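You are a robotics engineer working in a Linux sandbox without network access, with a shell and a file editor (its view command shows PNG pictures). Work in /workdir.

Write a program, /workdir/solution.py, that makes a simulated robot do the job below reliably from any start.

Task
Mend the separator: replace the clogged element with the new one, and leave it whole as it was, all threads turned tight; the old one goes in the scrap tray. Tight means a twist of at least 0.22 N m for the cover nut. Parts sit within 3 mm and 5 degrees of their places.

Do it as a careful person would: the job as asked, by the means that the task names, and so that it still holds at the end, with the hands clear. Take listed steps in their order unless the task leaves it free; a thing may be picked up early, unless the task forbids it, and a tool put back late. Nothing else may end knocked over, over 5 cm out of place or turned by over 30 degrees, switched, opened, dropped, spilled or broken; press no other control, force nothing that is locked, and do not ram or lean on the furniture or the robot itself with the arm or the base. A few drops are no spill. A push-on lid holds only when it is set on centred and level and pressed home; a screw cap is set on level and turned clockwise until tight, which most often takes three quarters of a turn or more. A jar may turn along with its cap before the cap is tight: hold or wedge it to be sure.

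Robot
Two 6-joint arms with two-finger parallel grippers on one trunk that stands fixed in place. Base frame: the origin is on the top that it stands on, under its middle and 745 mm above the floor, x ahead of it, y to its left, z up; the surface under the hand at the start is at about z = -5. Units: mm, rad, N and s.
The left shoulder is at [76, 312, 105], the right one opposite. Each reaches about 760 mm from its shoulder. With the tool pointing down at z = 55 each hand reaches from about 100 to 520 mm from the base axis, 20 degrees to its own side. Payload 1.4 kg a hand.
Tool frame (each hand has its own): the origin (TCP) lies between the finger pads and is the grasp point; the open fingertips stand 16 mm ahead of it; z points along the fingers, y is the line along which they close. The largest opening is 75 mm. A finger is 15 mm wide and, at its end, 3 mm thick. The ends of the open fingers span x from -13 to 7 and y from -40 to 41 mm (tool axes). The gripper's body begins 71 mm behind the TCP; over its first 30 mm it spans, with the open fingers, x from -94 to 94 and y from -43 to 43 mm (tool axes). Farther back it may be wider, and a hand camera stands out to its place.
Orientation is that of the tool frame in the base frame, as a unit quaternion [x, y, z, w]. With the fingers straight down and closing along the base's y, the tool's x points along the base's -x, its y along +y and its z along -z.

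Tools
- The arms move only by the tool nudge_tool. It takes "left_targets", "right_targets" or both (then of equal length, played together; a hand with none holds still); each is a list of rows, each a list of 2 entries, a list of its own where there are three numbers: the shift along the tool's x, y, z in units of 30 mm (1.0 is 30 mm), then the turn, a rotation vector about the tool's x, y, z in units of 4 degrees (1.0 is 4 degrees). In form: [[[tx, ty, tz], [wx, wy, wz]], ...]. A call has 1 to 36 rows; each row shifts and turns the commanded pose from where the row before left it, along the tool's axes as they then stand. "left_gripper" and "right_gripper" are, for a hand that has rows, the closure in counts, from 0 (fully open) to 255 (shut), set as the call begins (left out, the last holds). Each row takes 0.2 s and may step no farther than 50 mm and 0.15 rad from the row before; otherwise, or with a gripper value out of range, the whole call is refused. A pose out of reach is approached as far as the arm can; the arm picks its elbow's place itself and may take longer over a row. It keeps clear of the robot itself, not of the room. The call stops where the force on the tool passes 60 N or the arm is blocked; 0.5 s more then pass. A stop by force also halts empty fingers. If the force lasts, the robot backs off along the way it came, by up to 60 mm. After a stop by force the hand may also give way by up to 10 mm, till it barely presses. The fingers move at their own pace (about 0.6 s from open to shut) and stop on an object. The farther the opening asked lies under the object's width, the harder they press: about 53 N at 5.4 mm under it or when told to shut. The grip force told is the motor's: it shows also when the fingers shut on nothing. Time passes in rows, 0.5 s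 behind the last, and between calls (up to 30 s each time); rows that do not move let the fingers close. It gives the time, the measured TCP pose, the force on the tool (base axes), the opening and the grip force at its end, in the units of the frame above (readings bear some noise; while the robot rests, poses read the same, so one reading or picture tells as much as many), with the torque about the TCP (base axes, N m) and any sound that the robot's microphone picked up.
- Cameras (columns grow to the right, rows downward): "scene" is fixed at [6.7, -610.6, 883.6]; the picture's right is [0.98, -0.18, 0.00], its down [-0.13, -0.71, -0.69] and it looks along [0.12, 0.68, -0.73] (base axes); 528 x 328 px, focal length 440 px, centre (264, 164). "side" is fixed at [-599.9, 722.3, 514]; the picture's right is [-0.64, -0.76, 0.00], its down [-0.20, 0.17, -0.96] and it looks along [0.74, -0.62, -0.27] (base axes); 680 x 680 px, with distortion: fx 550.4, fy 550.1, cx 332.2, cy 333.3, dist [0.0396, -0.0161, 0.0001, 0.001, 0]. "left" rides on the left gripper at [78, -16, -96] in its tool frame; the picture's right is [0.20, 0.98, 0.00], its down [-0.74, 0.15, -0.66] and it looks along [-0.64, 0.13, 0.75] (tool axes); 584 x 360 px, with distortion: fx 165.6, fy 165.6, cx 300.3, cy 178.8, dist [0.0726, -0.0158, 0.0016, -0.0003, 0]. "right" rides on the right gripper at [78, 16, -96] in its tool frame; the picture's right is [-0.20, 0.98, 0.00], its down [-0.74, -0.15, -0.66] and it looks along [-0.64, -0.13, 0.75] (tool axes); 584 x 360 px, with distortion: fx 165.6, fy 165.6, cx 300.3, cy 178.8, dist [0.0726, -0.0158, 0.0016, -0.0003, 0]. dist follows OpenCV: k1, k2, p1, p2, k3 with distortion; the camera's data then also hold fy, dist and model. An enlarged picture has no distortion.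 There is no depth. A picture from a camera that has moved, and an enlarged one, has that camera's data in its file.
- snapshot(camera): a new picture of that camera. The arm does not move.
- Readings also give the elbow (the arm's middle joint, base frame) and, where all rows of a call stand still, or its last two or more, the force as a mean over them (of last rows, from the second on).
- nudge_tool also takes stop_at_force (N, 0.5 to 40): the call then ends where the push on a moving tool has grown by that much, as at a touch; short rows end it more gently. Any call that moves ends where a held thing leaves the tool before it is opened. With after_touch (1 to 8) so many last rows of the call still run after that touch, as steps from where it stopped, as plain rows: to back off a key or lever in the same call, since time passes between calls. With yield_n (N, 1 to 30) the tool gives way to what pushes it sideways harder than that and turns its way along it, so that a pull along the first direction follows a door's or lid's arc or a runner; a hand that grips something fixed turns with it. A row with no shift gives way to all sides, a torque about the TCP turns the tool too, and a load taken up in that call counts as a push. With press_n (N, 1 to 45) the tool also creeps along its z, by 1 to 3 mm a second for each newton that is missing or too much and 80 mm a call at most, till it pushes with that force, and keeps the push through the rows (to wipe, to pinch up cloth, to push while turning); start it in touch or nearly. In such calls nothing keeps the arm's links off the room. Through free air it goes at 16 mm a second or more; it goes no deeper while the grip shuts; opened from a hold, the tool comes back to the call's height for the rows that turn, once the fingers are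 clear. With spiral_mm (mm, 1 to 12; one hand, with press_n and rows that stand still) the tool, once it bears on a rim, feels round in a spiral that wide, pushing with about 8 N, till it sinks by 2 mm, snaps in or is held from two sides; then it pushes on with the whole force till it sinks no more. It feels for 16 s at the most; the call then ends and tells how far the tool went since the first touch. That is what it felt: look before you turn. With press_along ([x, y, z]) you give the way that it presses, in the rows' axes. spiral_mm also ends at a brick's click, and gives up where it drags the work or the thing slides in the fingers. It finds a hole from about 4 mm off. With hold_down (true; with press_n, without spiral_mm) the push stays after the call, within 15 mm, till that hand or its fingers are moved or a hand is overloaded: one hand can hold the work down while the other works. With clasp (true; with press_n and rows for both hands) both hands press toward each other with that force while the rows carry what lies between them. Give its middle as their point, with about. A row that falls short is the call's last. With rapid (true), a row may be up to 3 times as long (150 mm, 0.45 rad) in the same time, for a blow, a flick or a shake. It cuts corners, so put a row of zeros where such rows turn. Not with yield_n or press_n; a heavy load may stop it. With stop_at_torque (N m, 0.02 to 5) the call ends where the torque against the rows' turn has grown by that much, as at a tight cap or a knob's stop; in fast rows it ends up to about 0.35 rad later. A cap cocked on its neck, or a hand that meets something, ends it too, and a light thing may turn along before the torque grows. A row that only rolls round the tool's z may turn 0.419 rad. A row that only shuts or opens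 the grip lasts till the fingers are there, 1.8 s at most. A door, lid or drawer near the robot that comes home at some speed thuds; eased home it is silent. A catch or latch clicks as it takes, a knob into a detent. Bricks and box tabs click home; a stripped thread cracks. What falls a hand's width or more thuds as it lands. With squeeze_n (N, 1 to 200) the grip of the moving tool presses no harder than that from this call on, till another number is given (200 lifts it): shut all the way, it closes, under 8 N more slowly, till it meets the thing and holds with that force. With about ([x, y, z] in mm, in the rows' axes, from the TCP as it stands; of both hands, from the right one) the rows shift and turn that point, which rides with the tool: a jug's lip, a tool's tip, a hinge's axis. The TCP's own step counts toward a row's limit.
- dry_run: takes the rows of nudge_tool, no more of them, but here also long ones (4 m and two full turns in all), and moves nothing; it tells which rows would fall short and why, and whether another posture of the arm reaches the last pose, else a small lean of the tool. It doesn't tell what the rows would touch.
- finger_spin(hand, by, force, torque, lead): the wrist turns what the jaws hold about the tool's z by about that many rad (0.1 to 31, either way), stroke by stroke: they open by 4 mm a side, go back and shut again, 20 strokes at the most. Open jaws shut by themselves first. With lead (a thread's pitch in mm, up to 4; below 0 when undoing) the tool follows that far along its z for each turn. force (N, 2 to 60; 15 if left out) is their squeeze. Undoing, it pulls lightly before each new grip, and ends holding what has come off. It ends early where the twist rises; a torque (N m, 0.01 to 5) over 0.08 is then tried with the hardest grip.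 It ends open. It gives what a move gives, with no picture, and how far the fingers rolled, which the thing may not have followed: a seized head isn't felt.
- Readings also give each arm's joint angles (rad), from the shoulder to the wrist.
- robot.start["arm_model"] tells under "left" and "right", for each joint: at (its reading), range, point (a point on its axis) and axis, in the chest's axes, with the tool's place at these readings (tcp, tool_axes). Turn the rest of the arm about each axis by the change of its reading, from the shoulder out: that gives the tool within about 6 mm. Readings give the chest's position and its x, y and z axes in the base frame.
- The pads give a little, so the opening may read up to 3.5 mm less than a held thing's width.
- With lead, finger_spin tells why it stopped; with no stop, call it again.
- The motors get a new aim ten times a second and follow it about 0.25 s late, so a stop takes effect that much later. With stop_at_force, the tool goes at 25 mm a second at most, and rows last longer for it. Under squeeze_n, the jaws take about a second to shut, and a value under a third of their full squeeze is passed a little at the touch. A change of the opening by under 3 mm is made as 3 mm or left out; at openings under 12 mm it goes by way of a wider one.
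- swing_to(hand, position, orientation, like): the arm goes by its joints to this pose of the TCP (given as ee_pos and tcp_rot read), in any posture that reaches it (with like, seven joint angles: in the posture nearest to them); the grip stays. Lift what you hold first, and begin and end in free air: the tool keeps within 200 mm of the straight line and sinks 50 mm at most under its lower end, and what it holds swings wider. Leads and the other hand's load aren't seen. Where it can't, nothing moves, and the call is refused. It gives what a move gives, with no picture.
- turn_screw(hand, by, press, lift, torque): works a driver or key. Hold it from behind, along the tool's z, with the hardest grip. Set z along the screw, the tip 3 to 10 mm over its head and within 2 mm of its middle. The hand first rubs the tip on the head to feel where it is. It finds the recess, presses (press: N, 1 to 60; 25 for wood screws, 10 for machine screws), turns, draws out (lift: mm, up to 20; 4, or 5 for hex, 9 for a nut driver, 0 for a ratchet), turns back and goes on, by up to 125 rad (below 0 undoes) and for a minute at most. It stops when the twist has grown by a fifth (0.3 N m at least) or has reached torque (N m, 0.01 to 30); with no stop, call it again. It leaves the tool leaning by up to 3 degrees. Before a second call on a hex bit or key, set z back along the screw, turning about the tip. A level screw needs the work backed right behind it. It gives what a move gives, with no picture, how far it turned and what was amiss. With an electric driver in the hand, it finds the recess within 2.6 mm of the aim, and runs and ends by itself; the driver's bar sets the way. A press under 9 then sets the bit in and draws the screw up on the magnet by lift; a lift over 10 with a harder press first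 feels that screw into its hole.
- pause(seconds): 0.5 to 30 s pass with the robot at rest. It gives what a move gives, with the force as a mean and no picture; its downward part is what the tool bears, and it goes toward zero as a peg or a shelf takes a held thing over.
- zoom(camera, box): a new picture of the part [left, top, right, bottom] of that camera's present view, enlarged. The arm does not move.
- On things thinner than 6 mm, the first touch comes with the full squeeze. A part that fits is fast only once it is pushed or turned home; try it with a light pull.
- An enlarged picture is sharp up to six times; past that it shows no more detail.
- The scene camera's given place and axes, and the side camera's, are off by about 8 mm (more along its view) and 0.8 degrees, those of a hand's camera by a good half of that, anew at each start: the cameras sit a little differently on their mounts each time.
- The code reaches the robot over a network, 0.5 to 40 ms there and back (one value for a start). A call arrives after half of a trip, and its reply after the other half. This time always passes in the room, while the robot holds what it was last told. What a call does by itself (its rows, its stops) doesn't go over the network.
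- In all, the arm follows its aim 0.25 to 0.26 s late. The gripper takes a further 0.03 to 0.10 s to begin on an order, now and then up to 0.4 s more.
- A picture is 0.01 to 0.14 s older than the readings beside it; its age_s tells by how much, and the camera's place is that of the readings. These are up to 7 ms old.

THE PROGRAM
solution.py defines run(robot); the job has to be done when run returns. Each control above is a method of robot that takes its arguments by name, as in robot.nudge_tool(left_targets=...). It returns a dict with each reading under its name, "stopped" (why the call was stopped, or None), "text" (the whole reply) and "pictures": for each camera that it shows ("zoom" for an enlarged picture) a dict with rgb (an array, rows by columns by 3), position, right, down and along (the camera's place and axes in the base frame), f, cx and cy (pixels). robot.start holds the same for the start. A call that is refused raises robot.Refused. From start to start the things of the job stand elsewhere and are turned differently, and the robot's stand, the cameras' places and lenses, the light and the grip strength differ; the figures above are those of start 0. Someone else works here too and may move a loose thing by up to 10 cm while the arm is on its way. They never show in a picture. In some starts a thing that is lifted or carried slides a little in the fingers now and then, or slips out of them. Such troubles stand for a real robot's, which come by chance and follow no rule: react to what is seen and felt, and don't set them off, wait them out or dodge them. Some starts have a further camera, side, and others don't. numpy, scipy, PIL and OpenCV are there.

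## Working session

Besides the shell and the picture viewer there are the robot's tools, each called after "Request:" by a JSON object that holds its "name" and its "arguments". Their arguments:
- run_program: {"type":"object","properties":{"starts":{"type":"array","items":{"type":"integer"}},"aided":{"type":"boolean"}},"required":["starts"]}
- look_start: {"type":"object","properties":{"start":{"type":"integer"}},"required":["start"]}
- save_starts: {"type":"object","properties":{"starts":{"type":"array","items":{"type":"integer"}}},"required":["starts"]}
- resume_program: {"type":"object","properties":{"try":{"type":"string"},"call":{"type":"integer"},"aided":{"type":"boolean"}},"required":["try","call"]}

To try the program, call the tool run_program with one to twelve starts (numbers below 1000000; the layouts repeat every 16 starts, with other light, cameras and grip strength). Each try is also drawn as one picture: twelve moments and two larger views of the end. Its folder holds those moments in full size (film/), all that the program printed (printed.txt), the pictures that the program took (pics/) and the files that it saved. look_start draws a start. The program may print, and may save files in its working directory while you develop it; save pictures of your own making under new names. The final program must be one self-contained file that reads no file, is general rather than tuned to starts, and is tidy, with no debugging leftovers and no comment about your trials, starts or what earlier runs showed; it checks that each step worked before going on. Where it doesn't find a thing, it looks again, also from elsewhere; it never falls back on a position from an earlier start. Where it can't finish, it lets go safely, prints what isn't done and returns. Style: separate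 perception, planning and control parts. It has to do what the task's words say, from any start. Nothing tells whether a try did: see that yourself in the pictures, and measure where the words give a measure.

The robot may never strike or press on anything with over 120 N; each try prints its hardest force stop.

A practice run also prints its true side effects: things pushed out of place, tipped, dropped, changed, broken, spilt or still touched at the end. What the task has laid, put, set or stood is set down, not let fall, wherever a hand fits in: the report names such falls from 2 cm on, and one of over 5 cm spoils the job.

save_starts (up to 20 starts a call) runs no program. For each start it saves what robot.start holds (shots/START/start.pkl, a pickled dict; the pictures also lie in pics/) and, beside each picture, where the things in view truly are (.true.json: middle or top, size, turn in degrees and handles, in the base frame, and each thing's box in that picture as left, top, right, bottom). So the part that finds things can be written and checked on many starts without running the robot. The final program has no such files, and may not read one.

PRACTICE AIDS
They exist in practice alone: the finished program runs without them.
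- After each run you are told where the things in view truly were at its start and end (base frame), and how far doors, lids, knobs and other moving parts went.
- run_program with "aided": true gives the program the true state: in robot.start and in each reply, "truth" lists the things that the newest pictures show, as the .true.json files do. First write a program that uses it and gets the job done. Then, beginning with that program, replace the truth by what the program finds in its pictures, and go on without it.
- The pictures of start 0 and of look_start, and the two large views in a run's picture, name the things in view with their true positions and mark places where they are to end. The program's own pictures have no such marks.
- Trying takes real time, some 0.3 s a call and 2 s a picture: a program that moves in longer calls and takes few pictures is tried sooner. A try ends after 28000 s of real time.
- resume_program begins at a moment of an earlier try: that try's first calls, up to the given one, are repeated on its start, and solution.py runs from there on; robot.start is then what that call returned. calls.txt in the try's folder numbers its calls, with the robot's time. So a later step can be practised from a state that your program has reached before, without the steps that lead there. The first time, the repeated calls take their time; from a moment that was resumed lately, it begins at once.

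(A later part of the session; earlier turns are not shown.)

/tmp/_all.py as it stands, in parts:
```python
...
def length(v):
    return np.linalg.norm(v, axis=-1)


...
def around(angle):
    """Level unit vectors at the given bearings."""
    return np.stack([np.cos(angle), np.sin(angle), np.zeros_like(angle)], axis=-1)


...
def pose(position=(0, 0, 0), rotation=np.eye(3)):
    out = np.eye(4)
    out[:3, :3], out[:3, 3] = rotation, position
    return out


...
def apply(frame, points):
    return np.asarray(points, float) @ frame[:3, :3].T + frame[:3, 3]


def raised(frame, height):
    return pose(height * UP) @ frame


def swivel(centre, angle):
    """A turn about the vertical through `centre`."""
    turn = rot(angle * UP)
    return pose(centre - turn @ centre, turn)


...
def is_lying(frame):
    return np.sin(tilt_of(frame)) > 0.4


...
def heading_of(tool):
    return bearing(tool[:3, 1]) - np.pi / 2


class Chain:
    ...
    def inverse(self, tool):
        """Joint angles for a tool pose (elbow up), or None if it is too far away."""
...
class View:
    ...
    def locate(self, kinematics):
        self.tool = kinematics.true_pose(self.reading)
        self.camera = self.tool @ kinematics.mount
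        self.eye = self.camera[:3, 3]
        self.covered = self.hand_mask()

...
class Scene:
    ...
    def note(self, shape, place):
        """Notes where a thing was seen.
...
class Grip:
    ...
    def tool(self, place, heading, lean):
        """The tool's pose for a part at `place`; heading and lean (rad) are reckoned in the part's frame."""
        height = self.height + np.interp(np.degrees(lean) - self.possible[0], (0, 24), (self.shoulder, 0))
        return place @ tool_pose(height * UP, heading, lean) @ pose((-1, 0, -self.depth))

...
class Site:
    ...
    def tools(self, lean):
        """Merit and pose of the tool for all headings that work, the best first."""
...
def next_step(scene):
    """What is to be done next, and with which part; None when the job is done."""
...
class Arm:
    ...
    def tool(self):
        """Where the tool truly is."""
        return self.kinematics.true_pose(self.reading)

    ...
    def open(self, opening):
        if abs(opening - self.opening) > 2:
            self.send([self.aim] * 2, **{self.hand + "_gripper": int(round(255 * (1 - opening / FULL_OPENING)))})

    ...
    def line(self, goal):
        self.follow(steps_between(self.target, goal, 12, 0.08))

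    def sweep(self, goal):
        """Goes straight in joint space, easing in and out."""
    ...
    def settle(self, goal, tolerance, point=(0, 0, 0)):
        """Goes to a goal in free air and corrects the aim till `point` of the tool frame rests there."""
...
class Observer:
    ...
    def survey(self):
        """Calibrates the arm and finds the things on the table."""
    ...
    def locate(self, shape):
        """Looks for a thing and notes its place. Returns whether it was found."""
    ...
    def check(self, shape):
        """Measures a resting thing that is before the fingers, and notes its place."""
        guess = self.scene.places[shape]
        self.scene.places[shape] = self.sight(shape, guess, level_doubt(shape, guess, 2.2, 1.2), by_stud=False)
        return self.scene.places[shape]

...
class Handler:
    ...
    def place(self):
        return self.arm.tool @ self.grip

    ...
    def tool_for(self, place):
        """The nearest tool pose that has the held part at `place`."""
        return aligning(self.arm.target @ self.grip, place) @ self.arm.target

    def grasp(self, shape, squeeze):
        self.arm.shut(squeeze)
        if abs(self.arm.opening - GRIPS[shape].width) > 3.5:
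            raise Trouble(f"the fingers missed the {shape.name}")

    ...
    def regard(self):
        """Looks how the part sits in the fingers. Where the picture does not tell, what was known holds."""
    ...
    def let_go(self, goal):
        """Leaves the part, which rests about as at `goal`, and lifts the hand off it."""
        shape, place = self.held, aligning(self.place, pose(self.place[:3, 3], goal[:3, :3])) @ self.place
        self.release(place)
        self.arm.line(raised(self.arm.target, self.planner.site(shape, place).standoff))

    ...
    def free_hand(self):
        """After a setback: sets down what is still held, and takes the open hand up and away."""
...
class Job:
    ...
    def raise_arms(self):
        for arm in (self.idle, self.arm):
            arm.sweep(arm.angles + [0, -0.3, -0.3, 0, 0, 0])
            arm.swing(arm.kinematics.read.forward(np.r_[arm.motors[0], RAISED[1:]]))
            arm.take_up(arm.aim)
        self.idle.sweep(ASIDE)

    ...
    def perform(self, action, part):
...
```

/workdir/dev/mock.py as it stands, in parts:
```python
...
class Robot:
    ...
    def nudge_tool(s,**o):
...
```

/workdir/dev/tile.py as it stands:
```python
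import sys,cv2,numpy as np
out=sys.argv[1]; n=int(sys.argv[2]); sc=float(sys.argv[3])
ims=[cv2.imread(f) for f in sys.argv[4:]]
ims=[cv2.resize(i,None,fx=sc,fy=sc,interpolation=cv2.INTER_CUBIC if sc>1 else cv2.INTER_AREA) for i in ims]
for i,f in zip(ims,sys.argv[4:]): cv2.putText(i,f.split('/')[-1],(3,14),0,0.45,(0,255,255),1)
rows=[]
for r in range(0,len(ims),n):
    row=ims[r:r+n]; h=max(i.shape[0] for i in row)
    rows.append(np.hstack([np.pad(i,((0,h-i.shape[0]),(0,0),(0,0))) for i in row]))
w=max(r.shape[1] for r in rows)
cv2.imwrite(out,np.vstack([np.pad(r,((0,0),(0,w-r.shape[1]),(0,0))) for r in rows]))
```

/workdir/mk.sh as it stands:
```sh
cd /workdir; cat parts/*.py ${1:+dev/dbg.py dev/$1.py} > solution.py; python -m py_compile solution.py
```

Request:
{"name": "resume_program", "arguments": {"try": "027_start401", "call": 195, "aided": true}}

```text
start 401: the program ran to its end; ended at 515 s after 30 calls; force stops 0; side effects: ff cover is still touched; picture: runs/032_start401/film.png
truly, at the start (base frame, mm): new element middle [37.0, -106.0, 33.0], turned 125.0 degrees; filter cover middle [181.0, 64.0, 91.0], turned -90.0 degrees; cover nut middle [181.0, 64.0, 159.0], turned -90.0 degrees; clogged element middle [181.0, 64.0, 76.0], turned -90.0 degrees; scrap top [212.0, -176.0, -4.0], turned -90.0 degrees; scrap tray middle [212.0, -176.0, 9.0], turned -90.0 degrees; leaflet middle [456.0, 87.0, 124.0], turned -85.0 degrees; click torque wrench handle middle [793.0, -343.0, 287.0], turned to -0.0 degrees (shut 0.0, open 8.0)
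truly, at the end (base frame, mm): new element middle [37.0, -106.0, 33.0], turned 125.0 degrees; filter cover middle [179.0, 64.0, 237.0], turned -87.0 degrees; cover nut middle [414.0, -255.0, 4.0], turned -100.0 degrees; clogged element middle [181.0, 64.0, 76.0], turned -90.0 degrees; scrap top [212.0, -176.0, -4.0], turned -90.0 degrees; leaflet middle [456.0, 87.0, 124.0], turned -85.0 degrees; scrap tray middle [212.0, -176.0, 9.0], turned -90.0 degrees
truly, parts that move: click torque wrench handle turns from 0 (shut) to 8 (open) degrees: -0 at the start, -0 to -0 on the way, -0 at the end
439.2 35.4 46.3 [([1.2, -1.0, -69.3], 0, -90.0)] 
444.6 35.4 46.2 [([0.6, -0.8, -69.4], 1, -91.0)] 
450.0 35.4 46.5 [([0.8, -0.7, -69.7], 1, -91.0)] 
455.4 35.4 46.0 [([0.7, -1.2, -70.0], 1, -91.0)] 
460.8 35.4 46.3 [([0.3, -1.1, -69.5], 1, -91.0)] 
466.2 35.4 46.2 [([1.0, -1.4, -70.4], 1, -91.0)] 
471.6 35.4 45.8 [([0.7, -1.1, -69.1], 1, -91.0)] 
477.0 35.1 45.1 [([1.0, -0.9, -71.0], 1, -87.0)] 
482.4 35.1 45.1 [([0.0, -0.7, -70.7], 1, -87.0)] 
487.8 35.1 45.6 [([0.3, -1.4, -70.6], 1, -87.0)] 
493.2 35.1 45.1 [([0.1, -1.2, -70.0], 1, -87.0)] 
498.6 35.1 45.1 [([0.4, -1.1, -70.5], 1, -87.0)] 
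504.0 35.1 45.0 [([0.4, -1.7, -70.6], 1, -87.0)] 
509.4 35.1 45.2 [([1.0, -1.2, -70.0], 1, -87.0)] 
514.8 35.1 44.5 [([0.3, -1.2, -70.4], 1, -87.0)]
```

```bash
cd /workdir && cat > solution.py <<'E'
import numpy as np
from scipy.spatial.transform import Rotation
def run(robot):
    s=robot.start
    def show(s):
        r=robot.zoom(camera='scene',box=[0,0,528,328]); T=r['truth']; T=T.get('things') if isinstance(T,dict) else T
        print(s['clock'],s['right_ee_pos'],s['right_gripper_width'],s['right_grasp_force'],[((np.array(t.get('centre'))-s['right_ee_pos']).round(1).tolist(),t.get('tilt'),t.get('yaw')) for t in T if t['name']=='filter cover'],(s.get('stopped') or '')[:50])
    s=robot.pause(seconds=.5); show(s)
    R=Rotation.from_quat(s['right_tcp_rot']).as_matrix()
    for d in ([20,184,0],[0,0,-140],[0,0,140],[-20,-184,0])*3+([20,184,0],[0,0,-100]):
        n=10; sh=np.arange(n+1)/n; sh-=.6*np.sin(2*np.pi*sh)/(2*np.pi); v=R.T@d/30
        s=robot.nudge_tool(right_targets=[[(k*v).tolist(),[0,0,0]] for k in np.diff(sh)]); show(s)
        if s['stopped']: break
    else: s=robot.nudge_tool(right_targets=[[[0,0,0],[0,0,0]]],right_gripper=0); show(s)
    s=robot.pause(seconds=2); show(s)
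E
```

```text
(no output)
```

Request:
{"name": "resume_program", "arguments": {"try": "027_start407", "call": 189, "aided": true}}

```text
start 407: the program ran to its end; ended at 419 s after 34 calls; force stops 0; side effects: none; picture: runs/033_start407/film.png
truly, at the start (base frame, mm): new element middle [49.0, -132.0, 39.0], turned -135.0 degrees; filter cover middle [198.0, 85.0, 97.0], turned -95.0 degrees; cover nut middle [198.0, 85.0, 168.0], turned -155.0 degrees; clogged element middle [198.0, 85.0, 82.0], turned -95.0 degrees; scrap top [206.0, -156.0, 2.0], turned -95.0 degrees; leaflet middle [434.0, 96.0, 131.0], turned -93.0 degrees; scrap tray middle [206.0, -156.0, 16.0], turned -95.0 degrees; click torque wrench handle middle [767.0, -380.0, 293.0], turned to -0.0 degrees (shut 0.0, open 8.0)
truly, at the end (base frame, mm): new element middle [49.0, -132.0, 39.0], turned -135.0 degrees; filter cover middle [256.0, 194.0, 39.0], turned 166.0 degrees; cover nut middle [395.0, -244.0, 10.0], turned -118.0 degrees; clogged element middle [198.0, 85.0, 82.0], turned -95.0 degrees; leaflet middle [434.0, 96.0, 131.0], turned -93.0 degrees; scrap tray middle [206.0, -156.0, 16.0], turned -95.0 degrees
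truly, parts that move: click torque wrench handle turns from 0 (shut) to 8 (open) degrees: -0 at the start, -0 to -0 on the way, -0 at the end
380.2 [193.0, 74.2, 303.7] 35.3 47.6 [([4.0, 11.8, -57.7], 0, -95.0)] 
382.3 [211.7, 231.8, 304.7] 35.3 47.6 [([3.3, 10.2, -66.7], 1, -95.0)] 
384.9 [210.0, 230.5, 160.9] 35.3 47.2 [([3.0, 8.5, -60.9], 1, -95.0)] 
387.4 [208.8, 229.7, 307.3] 35.3 47.6 [([4.2, 11.3, -61.3], 0, -95.0)] 
389.9 [189.0, 45.0, 299.8] 35.3 47.7 [([2.0, 12.0, -57.8], 0, -95.0)] 
392.7 [208.9, 228.5, 306.7] 35.3 48.1 [([4.1, 12.5, -60.7], 0, -95.0)] 
395.2 [208.8, 231.7, 162.5] 35.3 47.5 [([4.2, 9.3, -61.5], 1, -95.0)] 
397.7 [208.8, 229.8, 306.5] 35.3 47.5 [([4.2, 12.2, -61.5], 0, -95.0)] 
400.2 [187.0, 45.2, 299.8] 35.3 48.2 [([2.0, 11.8, -57.8], 0, -95.0)] 
402.8 [209.0, 229.8, 307.1] 35.3 47.6 [([4.0, 12.2, -61.1], 0, -95.0)] 
405.3 [209.3, 231.1, 160.5] 35.3 47.6 [([3.7, 8.9, -61.5], 1, -95.0)] 
407.8 [208.9, 228.8, 308.0] 35.3 47.4 [([4.1, 12.2, -61.0], 0, -95.0)] 
410.4 [189.1, 45.6, 300.5] 35.3 48.1 [([1.9, 11.4, -57.5], 0, -95.0)] 
412.9 [210.0, 229.9, 306.4] 35.0 46.0 [([3.0, 11.1, -61.4], 0, -98.0)] 
415.4 [209.1, 232.2, 200.5] 35.0 45.8 [([3.9, 8.8, -61.5], 1, -98.0)] 
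416.3 [210.9, 236.6, 211.8] 74.9 0.0 [([95.1, -68.6, -158.8], 98, 172.0)] 
418.9 [210.9, 236.6, 211.7] 74.9 0.0 [([45.1, -42.6, -172.7], 90, 166.0)]
```

Request:
{"name": "resume_program", "arguments": {"try": "027_start401", "call": 195, "aided": true}}

```text
start 401: the program ran to its end; ended at 480 s after 34 calls; force stops 0; side effects: none; picture: runs/034_start401/film.png
truly, at the start (base frame, mm): new element middle [37.0, -106.0, 33.0], turned 125.0 degrees; filter cover middle [181.0, 64.0, 91.0], turned -90.0 degrees; cover nut middle [181.0, 64.0, 159.0], turned -90.0 degrees; clogged element middle [181.0, 64.0, 76.0], turned -90.0 degrees; scrap top [212.0, -176.0, -4.0], turned -90.0 degrees; scrap tray middle [212.0, -176.0, 9.0], turned -90.0 degrees; leaflet middle [456.0, 87.0, 124.0], turned -85.0 degrees; click torque wrench handle middle [793.0, -343.0, 287.0], turned to -0.0 degrees (shut 0.0, open 8.0)
truly, at the end (base frame, mm): new element middle [37.0, -106.0, 33.0], turned 125.0 degrees; filter cover middle [334.0, 79.0, 41.0], turned -86.0 degrees; cover nut middle [414.0, -255.0, 4.0], turned -100.0 degrees; clogged element middle [181.0, 64.0, 76.0], turned -90.0 degrees; scrap top [212.0, -176.0, -4.0], turned -90.0 degrees; leaflet middle [457.0, 87.0, 124.0], turned -85.0 degrees
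truly, parts that move: click torque wrench handle turns from 0 (shut) to 8 (open) degrees: -0 at the start, -0 to -0 on the way, -0 at the end
439.2 [178.8, 64.0, 309.3] 35.4 46.3 [([1.2, -1.0, -69.3], 0, -90.0)] 
441.8 [199.2, 241.2, 319.4] 35.4 46.2 [([3.8, 1.8, -66.4], 1, -90.0)] 
444.4 [196.6, 246.2, 170.3] 35.1 45.4 [([5.4, -5.2, -75.3], 1, -86.0)] 
447.0 [197.8, 242.3, 313.8] 34.8 43.6 [([4.2, 0.7, -64.8], 1, -83.0)] 
449.6 [177.6, 59.5, 309.2] 34.8 43.7 [([0.4, -0.5, -70.2], 0, -83.0)] 
452.2 [197.5, 240.9, 313.7] 34.8 44.0 [([3.5, 0.1, -66.7], 1, -83.0)] 
454.8 [197.1, 247.2, 173.2] 34.6 41.3 [([3.9, -5.2, -74.2], 0, -78.0)] 
457.4 [197.6, 241.9, 317.0] 34.6 41.4 [([3.4, 0.1, -69.0], 1, -78.0)] 
460.0 [177.9, 60.4, 310.1] 34.6 40.5 [([0.1, -1.4, -70.1], 1, -79.0)] 
462.6 [198.4, 241.2, 313.7] 34.6 41.2 [([3.6, -0.2, -63.7], 1, -78.0)] 
465.1 [197.6, 246.6, 171.4] 34.6 40.8 [([3.4, -5.6, -75.4], 0, -78.0)] 
467.8 [198.1, 242.0, 317.3] 34.0 38.7 [([2.9, 1.0, -67.3], 1, -75.0)] 
470.4 [178.0, 59.8, 308.7] 34.0 38.4 [([0.0, -0.8, -70.7], 0, -75.0)] 
473.0 [197.0, 242.5, 315.6] 34.0 38.2 [([4.0, -0.5, -67.6], 1, -75.0)] 
475.6 [198.3, 245.4, 206.7] 34.0 39.3 [([2.7, -4.4, -74.7], 1, -75.0)] 
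477.1 [197.9, 247.9, 216.8] 75.1 0.2 [([136.1, -168.9, -175.8], 130, -86.0)] 
479.7 [197.9, 247.9, 216.8] 75.1 0.0 [([136.1, -168.9, -175.8], 130, -86.0)]
```

```bash
cd /workdir && cat > dev/e13.py <<'E'
# grip comparison on the cover
def run(robot):
    job=Job(robot); job.raise_arms(); job.observer.survey(); H=job.handler; arm=job.arm; S=job.scene
    rng=np.random.default_rng(int(abs(sum(robot.start['right_ee_pos']))*10)); res={'A':[0,0],'B':[0,0]}
    try:
        for _ in range(2): job.perform(*next_step(S))
        spot=S.places[COVER][:3,3].copy()
        for i in range(44):
            v='AB'[i%2]; COVER_GRIP.height,COVER_GRIP.depth=(106,10) if v=='A' else (110.5,4); short=rng.uniform(0,3)
            del VIEWS[:],FITS[:]
            try:
                if i==0:
                    site=job.planner.site(COVER,pose(spot)); opts=[(heading_of(t),l) for l in np.radians([48,56,64]) for m,t in site.tools(l)[:6]]
                h,l=opts[rng.integers(len(opts))]; h+=rng.uniform(-.08,.08)
                T=lambda: pose(-short*around(h))@COVER_GRIP.tool(pose(S.places[COVER][:3,3]),h,l)
                arm.line(raised(T(),40)); job.observer.check(COVER); arm.settle(raised(T(),8),2.6); job.observer.check(COVER); arm.settle(T(),1.2)
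                H.grasp(COVER,50); w0=arm.opening; start=arm.target; goal=S.places[COVER].copy()
                H.held,H.grip=COVER,inv(arm.tool)@S.places.pop(COVER); arm.payload=.18
                arm.line(raised(start,16))
                for k in range(4):
                    d=np.r_[(spot-goal[:3,3])[:2]+(rng.uniform(-25,25,2) if k<3 else 0),16+rng.uniform(0,8)]
                    arm.sweep(arm.kinematics.true.inverse(pose(d)@swivel(goal[:3,3],rng.uniform(-.2,.2))@start))
                w1=arm.opening; g0=H.grip.copy(); H.regard(); note('GRIP',v,'lean %d short %.1f'%(np.degrees(l),short),w0,w1,(apply(H.grip,106*UP)-apply(g0,106*UP)).round(1)); res[v][0]+=1
                goal=pose(np.r_[H.place[:2,3],goal[2,3]]); arm.line(raised(H.tool_for(goal),-3)); H.let_go(goal)
            except Trouble as e:
                print(i,v,'lean %d short %.1f'%(np.degrees(l),short),str(e)[:60]); res[v][1]+='left the tool' in str(e) or 'slipped' in str(e)
                H.free_hand()
                if not job.observer.locate(COVER) or is_lying(S.places[COVER]) or length(S.places[COVER][:3,3]-spot)>40: break
                arm.open(60); H.go(raised(T(),40))
    except Trouble as e: print('END',e)
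    print(res)
E
sh mk.sh e13
```

```text
(no output)
```

Request:
{"name": "run_program", "arguments": {"starts": [401,407,112,115,402,405,408,409]}}

```text
start 401: the program ran to its end; ended at 447 s after 201 calls; force stops 0; side effects: none; picture: runs/035_start401/film.png
truly, at the start (base frame, mm): new element middle [37.0, -106.0, 33.0], turned 125.0 degrees; filter cover middle [181.0, 64.0, 91.0], turned -90.0 degrees; cover nut middle [181.0, 64.0, 159.0], turned -90.0 degrees; clogged element middle [181.0, 64.0, 76.0], turned -90.0 degrees; scrap top [212.0, -176.0, -4.0], turned -90.0 degrees; scrap tray middle [212.0, -176.0, 9.0], turned -90.0 degrees; leaflet middle [456.0, 87.0, 124.0], turned -85.0 degrees; click torque wrench handle middle [793.0, -343.0, 287.0], turned to -0.0 degrees (shut 0.0, open 8.0)
truly, at the end (base frame, mm): new element middle [37.0, -106.0, 33.0], turned 125.0 degrees; filter cover middle [198.0, 205.0, 48.0], turned -97.0 degrees; cover nut middle [415.0, -255.0, 4.0], turned -102.0 degrees; clogged element middle [181.0, 64.0, 76.0], turned -90.0 degrees; scrap top [212.0, -176.0, -4.0], turned -90.0 degrees; leaflet middle [456.0, 87.0, 124.0], turned -85.0 degrees; scrap tray middle [212.0, -176.0, 9.0], turned -90.0 degrees
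truly, parts that move: click torque wrench handle turns from 0 (shut) to 8 (open) degrees: -0 at the start, -0 to -0 on the way, -0 at the end; torque wrench head turns from -1 (shut) to 4 (open) degrees: 0 at the start, 0 to 0 on the way, 0 at the end
END stopped in row 1 (right hand): the held thing left the tool; the commanded pose is now the measured one
{'A': [0, 0], 'B': [0, 0]}

start 407: the program crashed; ended at 675 s after 492 calls; force stops 0; side effects: ff cover is still touched; picture: runs/035_start407/film.png
truly, at the start (base frame, mm): new element middle [49.0, -132.0, 39.0], turned -135.0 degrees; filter cover middle [198.0, 85.0, 97.0], turned -95.0 degrees; cover nut middle [198.0, 85.0, 168.0], turned -155.0 degrees; clogged element middle [198.0, 85.0, 82.0], turned -95.0 degrees; scrap top [206.0, -156.0, 2.0], turned -95.0 degrees; leaflet middle [434.0, 96.0, 131.0], turned -93.0 degrees; scrap tray middle [206.0, -156.0, 16.0], turned -95.0 degrees; click torque wrench handle middle [767.0, -380.0, 293.0], turned to -0.0 degrees (shut 0.0, open 8.0)
truly, at the end (base frame, mm): new element middle [49.0, -132.0, 39.0], turned -135.0 degrees; filter cover middle [213.0, 252.0, 74.0], turned -96.0 degrees; cover nut middle [393.0, -245.0, 10.0], turned -120.0 degrees; clogged element middle [197.0, 85.0, 82.0], turned -23.0 degrees; leaflet middle [434.0, 96.0, 131.0], turned -93.0 degrees; scrap tray middle [206.0, -156.0, 16.0], turned -95.0 degrees
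truly, parts that move: click torque wrench handle turns from 0 (shut) to 8 (open) degrees: -0 at the start, -0 to -0 on the way, -0 at the end; torque wrench head turns from -1 (shut) to 4 (open) degrees: 0 at the start, 0 to 0 on the way, 0 at the end
Traceback (most recent call last):
  File "solution.py", line 2168, in run
    arm.sweep(arm.kinematics.true.inverse(pose(d)@swivel(goal[:3,3],rng.uniform(-.2,.2))@start))
    ~~~~~~~~~^^^^^^^^^^^^^^^^^^^^^^^^^^^^^^^^^^^^^^^^^^^^^^^^^^^^^^^^^^^^^^^^^^^^^^^^^^^^^^^^^^^
  File "solution.py", line 1481, in sweep
    tools = [self.kinematics.true.forward(start + t * (goal - start)) for t in shares]
                                                       ~~~~~^~~~~~~
TypeError: unsupported operand type(s) for -: 'NoneType' and 'float'

start 112: the program ran to its end; ended at 395 s after 186 calls; force stops 0; side effects: none; picture: runs/035_start112/film.png
truly, at the start (base frame, mm): new element middle [28.0, -112.0, 36.0], turned 161.0 degrees; filter cover middle [127.0, 111.0, 94.0], turned -83.0 degrees; cover nut middle [127.0, 111.0, 164.0], turned -174.0 degrees; clogged element middle [127.0, 111.0, 79.0], turned -83.0 degrees; scrap top [187.0, -123.0, -1.0], turned -83.0 degrees; scrap tray middle [187.0, -123.0, 12.0], turned -83.0 degrees; leaflet middle [394.0, 237.0, 127.0], turned -68.0 degrees; click torque wrench handle middle [783.0, -220.0, 290.0], turned to -0.0 degrees (shut 0.0, open 8.0)
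truly, at the end (base frame, mm): new element middle [28.0, -112.0, 36.0], turned 161.0 degrees; filter cover middle [127.0, 111.0, 94.0], turned -85.0 degrees; cover nut middle [392.0, -93.0, 7.0], turned -121.0 degrees; clogged element middle [127.0, 111.0, 79.0], turned -83.0 degrees; scrap top [187.0, -123.0, -1.0], turned -83.0 degrees; scrap tray middle [187.0, -123.0, 12.0], turned -83.0 degrees; leaflet middle [394.0, 237.0, 127.0], turned -68.0 degrees
truly, parts that move: click torque wrench handle turns from 0 (shut) to 8 (open) degrees: -0 at the start, -0 to -0 on the way, -0 at the end; torque wrench head turns from -1 (shut) to 4 (open) degrees: 0 at the start, 0 to 0 on the way, 0 at the end
END stopped in row 1 (right hand): the held thing left the tool; the commanded pose is now the measured one
{'A': [0, 0], 'B': [0, 0]}

start 115: the program ran to its end; ended at 1204 s after 970 calls; force stops 0; side effects: none; picture: runs/035_start115/film.png
truly, at the start (base frame, mm): new element middle [51.0, -136.0, 35.0], turned 173.0 degrees; filter cover middle [191.0, 119.0, 93.0], turned -94.0 degrees; cover nut middle [191.0, 119.0, 161.0], turned -94.0 degrees; clogged element middle [191.0, 119.0, 78.0], turned -94.0 degrees; scrap top [204.0, -122.0, -2.0], turned -94.0 degrees; leaflet middle [433.0, 275.0, 127.0], turned -94.0 degrees; scrap tray middle [204.0, -122.0, 12.0], turned -94.0 degrees; click torque wrench handle middle [772.0, -332.0, 289.0], turned to -0.0 degrees (shut 0.0, open 8.0)
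truly, at the end (base frame, mm): new element middle [51.0, -136.0, 35.0], turned 173.0 degrees; filter cover middle [361.0, 13.0, 50.0], turned -35.0 degrees; cover nut middle [375.0, -110.0, 6.0], turned -137.0 degrees; clogged element middle [191.0, 119.0, 78.0], turned -94.0 degrees; scrap top [204.0, -122.0, -2.0], turned -94.0 degrees; scrap tray middle [204.0, -122.0, 12.0], turned -94.0 degrees; leaflet middle [433.0, 279.0, 127.0], turned -94.0 degrees
truly, parts that move: click torque wrench handle turns from 0 (shut) to 8 (open) degrees: -0 at the start, -0 to -0 on the way, -0 at the end; torque wrench head turns from -1 (shut) to 4 (open) degrees: 0 at the start, 0 to 0 on the way, 0 at the end
12 A lean 56 short 2.6 stopped in row 2 (right hand): the held thing left the tool;
{'A': [21, 1], 'B': [22, 0]}

start 402: the program ran to its end; ended at 879 s after 684 calls; force stops 0; side effects: none; picture: runs/035_start402/film.png
truly, at the start (base frame, mm): new element middle [186.0, -398.0, 35.0], turned 110.0 degrees; filter cover middle [236.0, -196.0, 93.0], turned -47.0 degrees; cover nut middle [236.0, -196.0, 162.0], turned 144.0 degrees; clogged element middle [236.0, -196.0, 78.0], turned -47.0 degrees; scrap top [422.0, -350.0, -2.0], turned -47.0 degrees; scrap tray middle [422.0, -350.0, 12.0], turned -47.0 degrees; leaflet middle [335.0, 66.0, 127.0], turned -39.0 degrees; steel spacer bar middle [800.0, 430.0, 160.0], turned 133.0 degrees
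truly, at the end (base frame, mm): new element middle [186.0, -398.0, 35.0], turned 110.0 degrees; filter cover middle [486.0, -208.0, 50.0], turned -22.0 degrees; cover nut middle [149.0, -19.0, 6.0], turned -18.0 degrees; clogged element middle [236.0, -196.0, 78.0], turned -47.0 degrees; scrap top [422.0, -350.0, -2.0], turned -47.0 degrees; scrap tray middle [422.0, -350.0, 12.0], turned -47.0 degrees; leaflet middle [335.0, 66.0, 127.0], turned -39.0 degrees
truly, parts that move: torque wrench head turns from -1 (shut) to 4 (open) degrees: 0 at the start, 0 to 0 on the way, 0 at the end
27 B lean 56 short 2.8 stopped in row 2 (right hand): the held thing left the tool;
END stopped in row 1 (right hand): the held thing left the tool; the commanded pose is now the measured one
{'A': [14, 0], 'B': [13, 1]}

start 405: the program ran to its end; ended at 497 s after 258 calls; force stops 0; side effects: none; picture: runs/035_start405/film.png
truly, at the start (base frame, mm): new element middle [63.0, -151.0, 41.0], turned -11.0 degrees; filter cover middle [178.0, 53.0, 99.0], turned -86.0 degrees; cover nut middle [178.0, 53.0, 168.0], turned 97.0 degrees; clogged element middle [178.0, 53.0, 84.0], turned -86.0 degrees; scrap top [223.0, -185.0, 4.0], turned -86.0 degrees; scrap tray middle [223.0, -185.0, 17.0], turned -86.0 degrees; leaflet middle [391.0, 144.0, 133.0], turned -87.0 degrees; click torque wrench handle middle [813.0, -318.0, 295.0], turned to -0.0 degrees (shut 0.0, open 8.0)
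truly, at the end (base frame, mm): new element middle [63.0, -151.0, 41.0], turned -11.0 degrees; filter cover middle [195.0, 241.0, 56.0], turned -95.0 degrees; cover nut middle [401.0, -147.0, 12.0], turned -100.0 degrees; clogged element middle [178.0, 53.0, 84.0], turned -86.0 degrees; scrap top [223.0, -185.0, 4.0], turned -86.0 degrees; leaflet middle [391.0, 144.0, 133.0], turned -87.0 degrees; scrap tray middle [223.0, -185.0, 17.0], turned -86.0 degrees
truly, parts that move: click torque wrench handle turns from 0 (shut) to 8 (open) degrees: -0 at the start, -0 to -0 on the way, -0 at the end; torque wrench head turns from -1 (shut) to 4 (open) degrees: 0 at the start, 0 to 0 on the way, 0 at the end
1 B lean 56 short 2.5 a pose is out of reach
END no free way for the arm
{'A': [1, 0], 'B': [0, 0]}

start 408: the program ran to its end; ended at 1148 s after 929 calls; force stops 0; side effects: none; picture: runs/035_start408/film.png
truly, at the start (base frame, mm): new element middle [46.0, -148.0, 37.0], turned 124.0 degrees; filter cover middle [178.0, -41.0, 95.0], turned -78.0 degrees; cover nut middle [178.0, -41.0, 165.0], turned 56.0 degrees; clogged element middle [178.0, -41.0, 80.0], turned -78.0 degrees; scrap top [255.0, -270.0, 0.0], turned -78.0 degrees; scrap tray middle [255.0, -270.0, 14.0], turned -78.0 degrees; leaflet middle [452.0, 132.0, 129.0], turned -70.0 degrees
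truly, at the end (base frame, mm): new element middle [46.0, -148.0, 37.0], turned 124.0 degrees; filter cover middle [208.0, 167.0, 52.0], turned -127.0 degrees; cover nut middle [423.0, -202.0, 8.0], turned -161.0 degrees; clogged element middle [178.0, -41.0, 80.0], turned -78.0 degrees; scrap top [255.0, -270.0, 0.0], turned -78.0 degrees; leaflet middle [452.0, 132.0, 129.0], turned -70.0 degrees
truly, parts that move: torque wrench head turns from -1 (shut) to 4 (open) degrees: 0 at the start, 0 to 0 on the way, 0 at the end
{'A': [22, 0], 'B': [22, 0]}

start 409: the program ran to its end; ended at 1151 s after 956 calls; force stops 0; side effects: none; picture: runs/035_start409/film.png
truly, at the start (base frame, mm): new element middle [57.0, -117.0, 37.0], turned 80.0 degrees; filter cover middle [180.0, 40.0, 95.0], turned -81.0 degrees; cover nut middle [180.0, 40.0, 164.0], turned -85.0 degrees; clogged element middle [180.0, 40.0, 80.0], turned -81.0 degrees; scrap top [248.0, -192.0, 0.0], turned -81.0 degrees; scrap tray middle [248.0, -192.0, 13.0], turned -81.0 degrees; leaflet middle [446.0, 131.0, 128.0], turned -68.0 degrees
truly, at the end (base frame, mm): new element middle [57.0, -117.0, 37.0], turned 80.0 degrees; filter cover middle [327.0, 2.0, 52.0], turned -130.0 degrees; cover nut middle [410.0, -202.0, 8.0], turned -14.0 degrees; clogged element middle [180.0, 40.0, 80.0], turned -81.0 degrees; scrap top [248.0, -192.0, 0.0], turned -81.0 degrees; leaflet middle [446.0, 131.0, 128.0], turned -68.0 degrees; scrap tray middle [248.0, -192.0, 13.0], turned -81.0 degrees
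truly, parts that move: click torque wrench handle turns from 0 (shut) to 8 (open) degrees: -0 at the start, -0 to -0 on the way, -0 at the end; torque wrench head turns from -1 (shut) to 4 (open) degrees: 0 at the start, 0 to 0 on the way, 0 at the end
{'A': [22, 0], 'B': [22, 0]}
```

```bash
cd /workdir
ls shots/*/pics/*side.png | tr '\n' ' '; python dev/tile.py v/a.png 4 0.6 $(for i in $(seq 0 15); do echo shots/$i/pics/000_scene.png; done); python dev/tile.py v/b.png 4 0.45 $(ls shots/{0,1,2,3,4,5,6,7,8,9,10,11,12,13,14,15}/pics/000_side.png 2>/dev/null)
```

```text
shots/0/pics/000_side.png shots/1/pics/000_side.png shots/10/pics/000_side.png shots/1003/pics/000_side.png shots/11/pics/000_side.png shots/12/pics/000_side.png shots/13/pics/000_side.png shots/14/pics/000_side.png shots/15/pics/000_side.png shots/16/pics/000_side.png shots/17/pics/000_side.png shots/2/pics/000_side.png shots/3/pics/000_side.png shots/32/pics/000_side.png shots/4/pics/000_side.png shots/5/pics/000_side.png shots/5018/pics/000_side.png shots/6/pics/000_side.png shots/7/pics/000_side.png shots/77777/pics/000_side.png shots/8/pics/000_side.png shots/9/pics/000_side.png 
```

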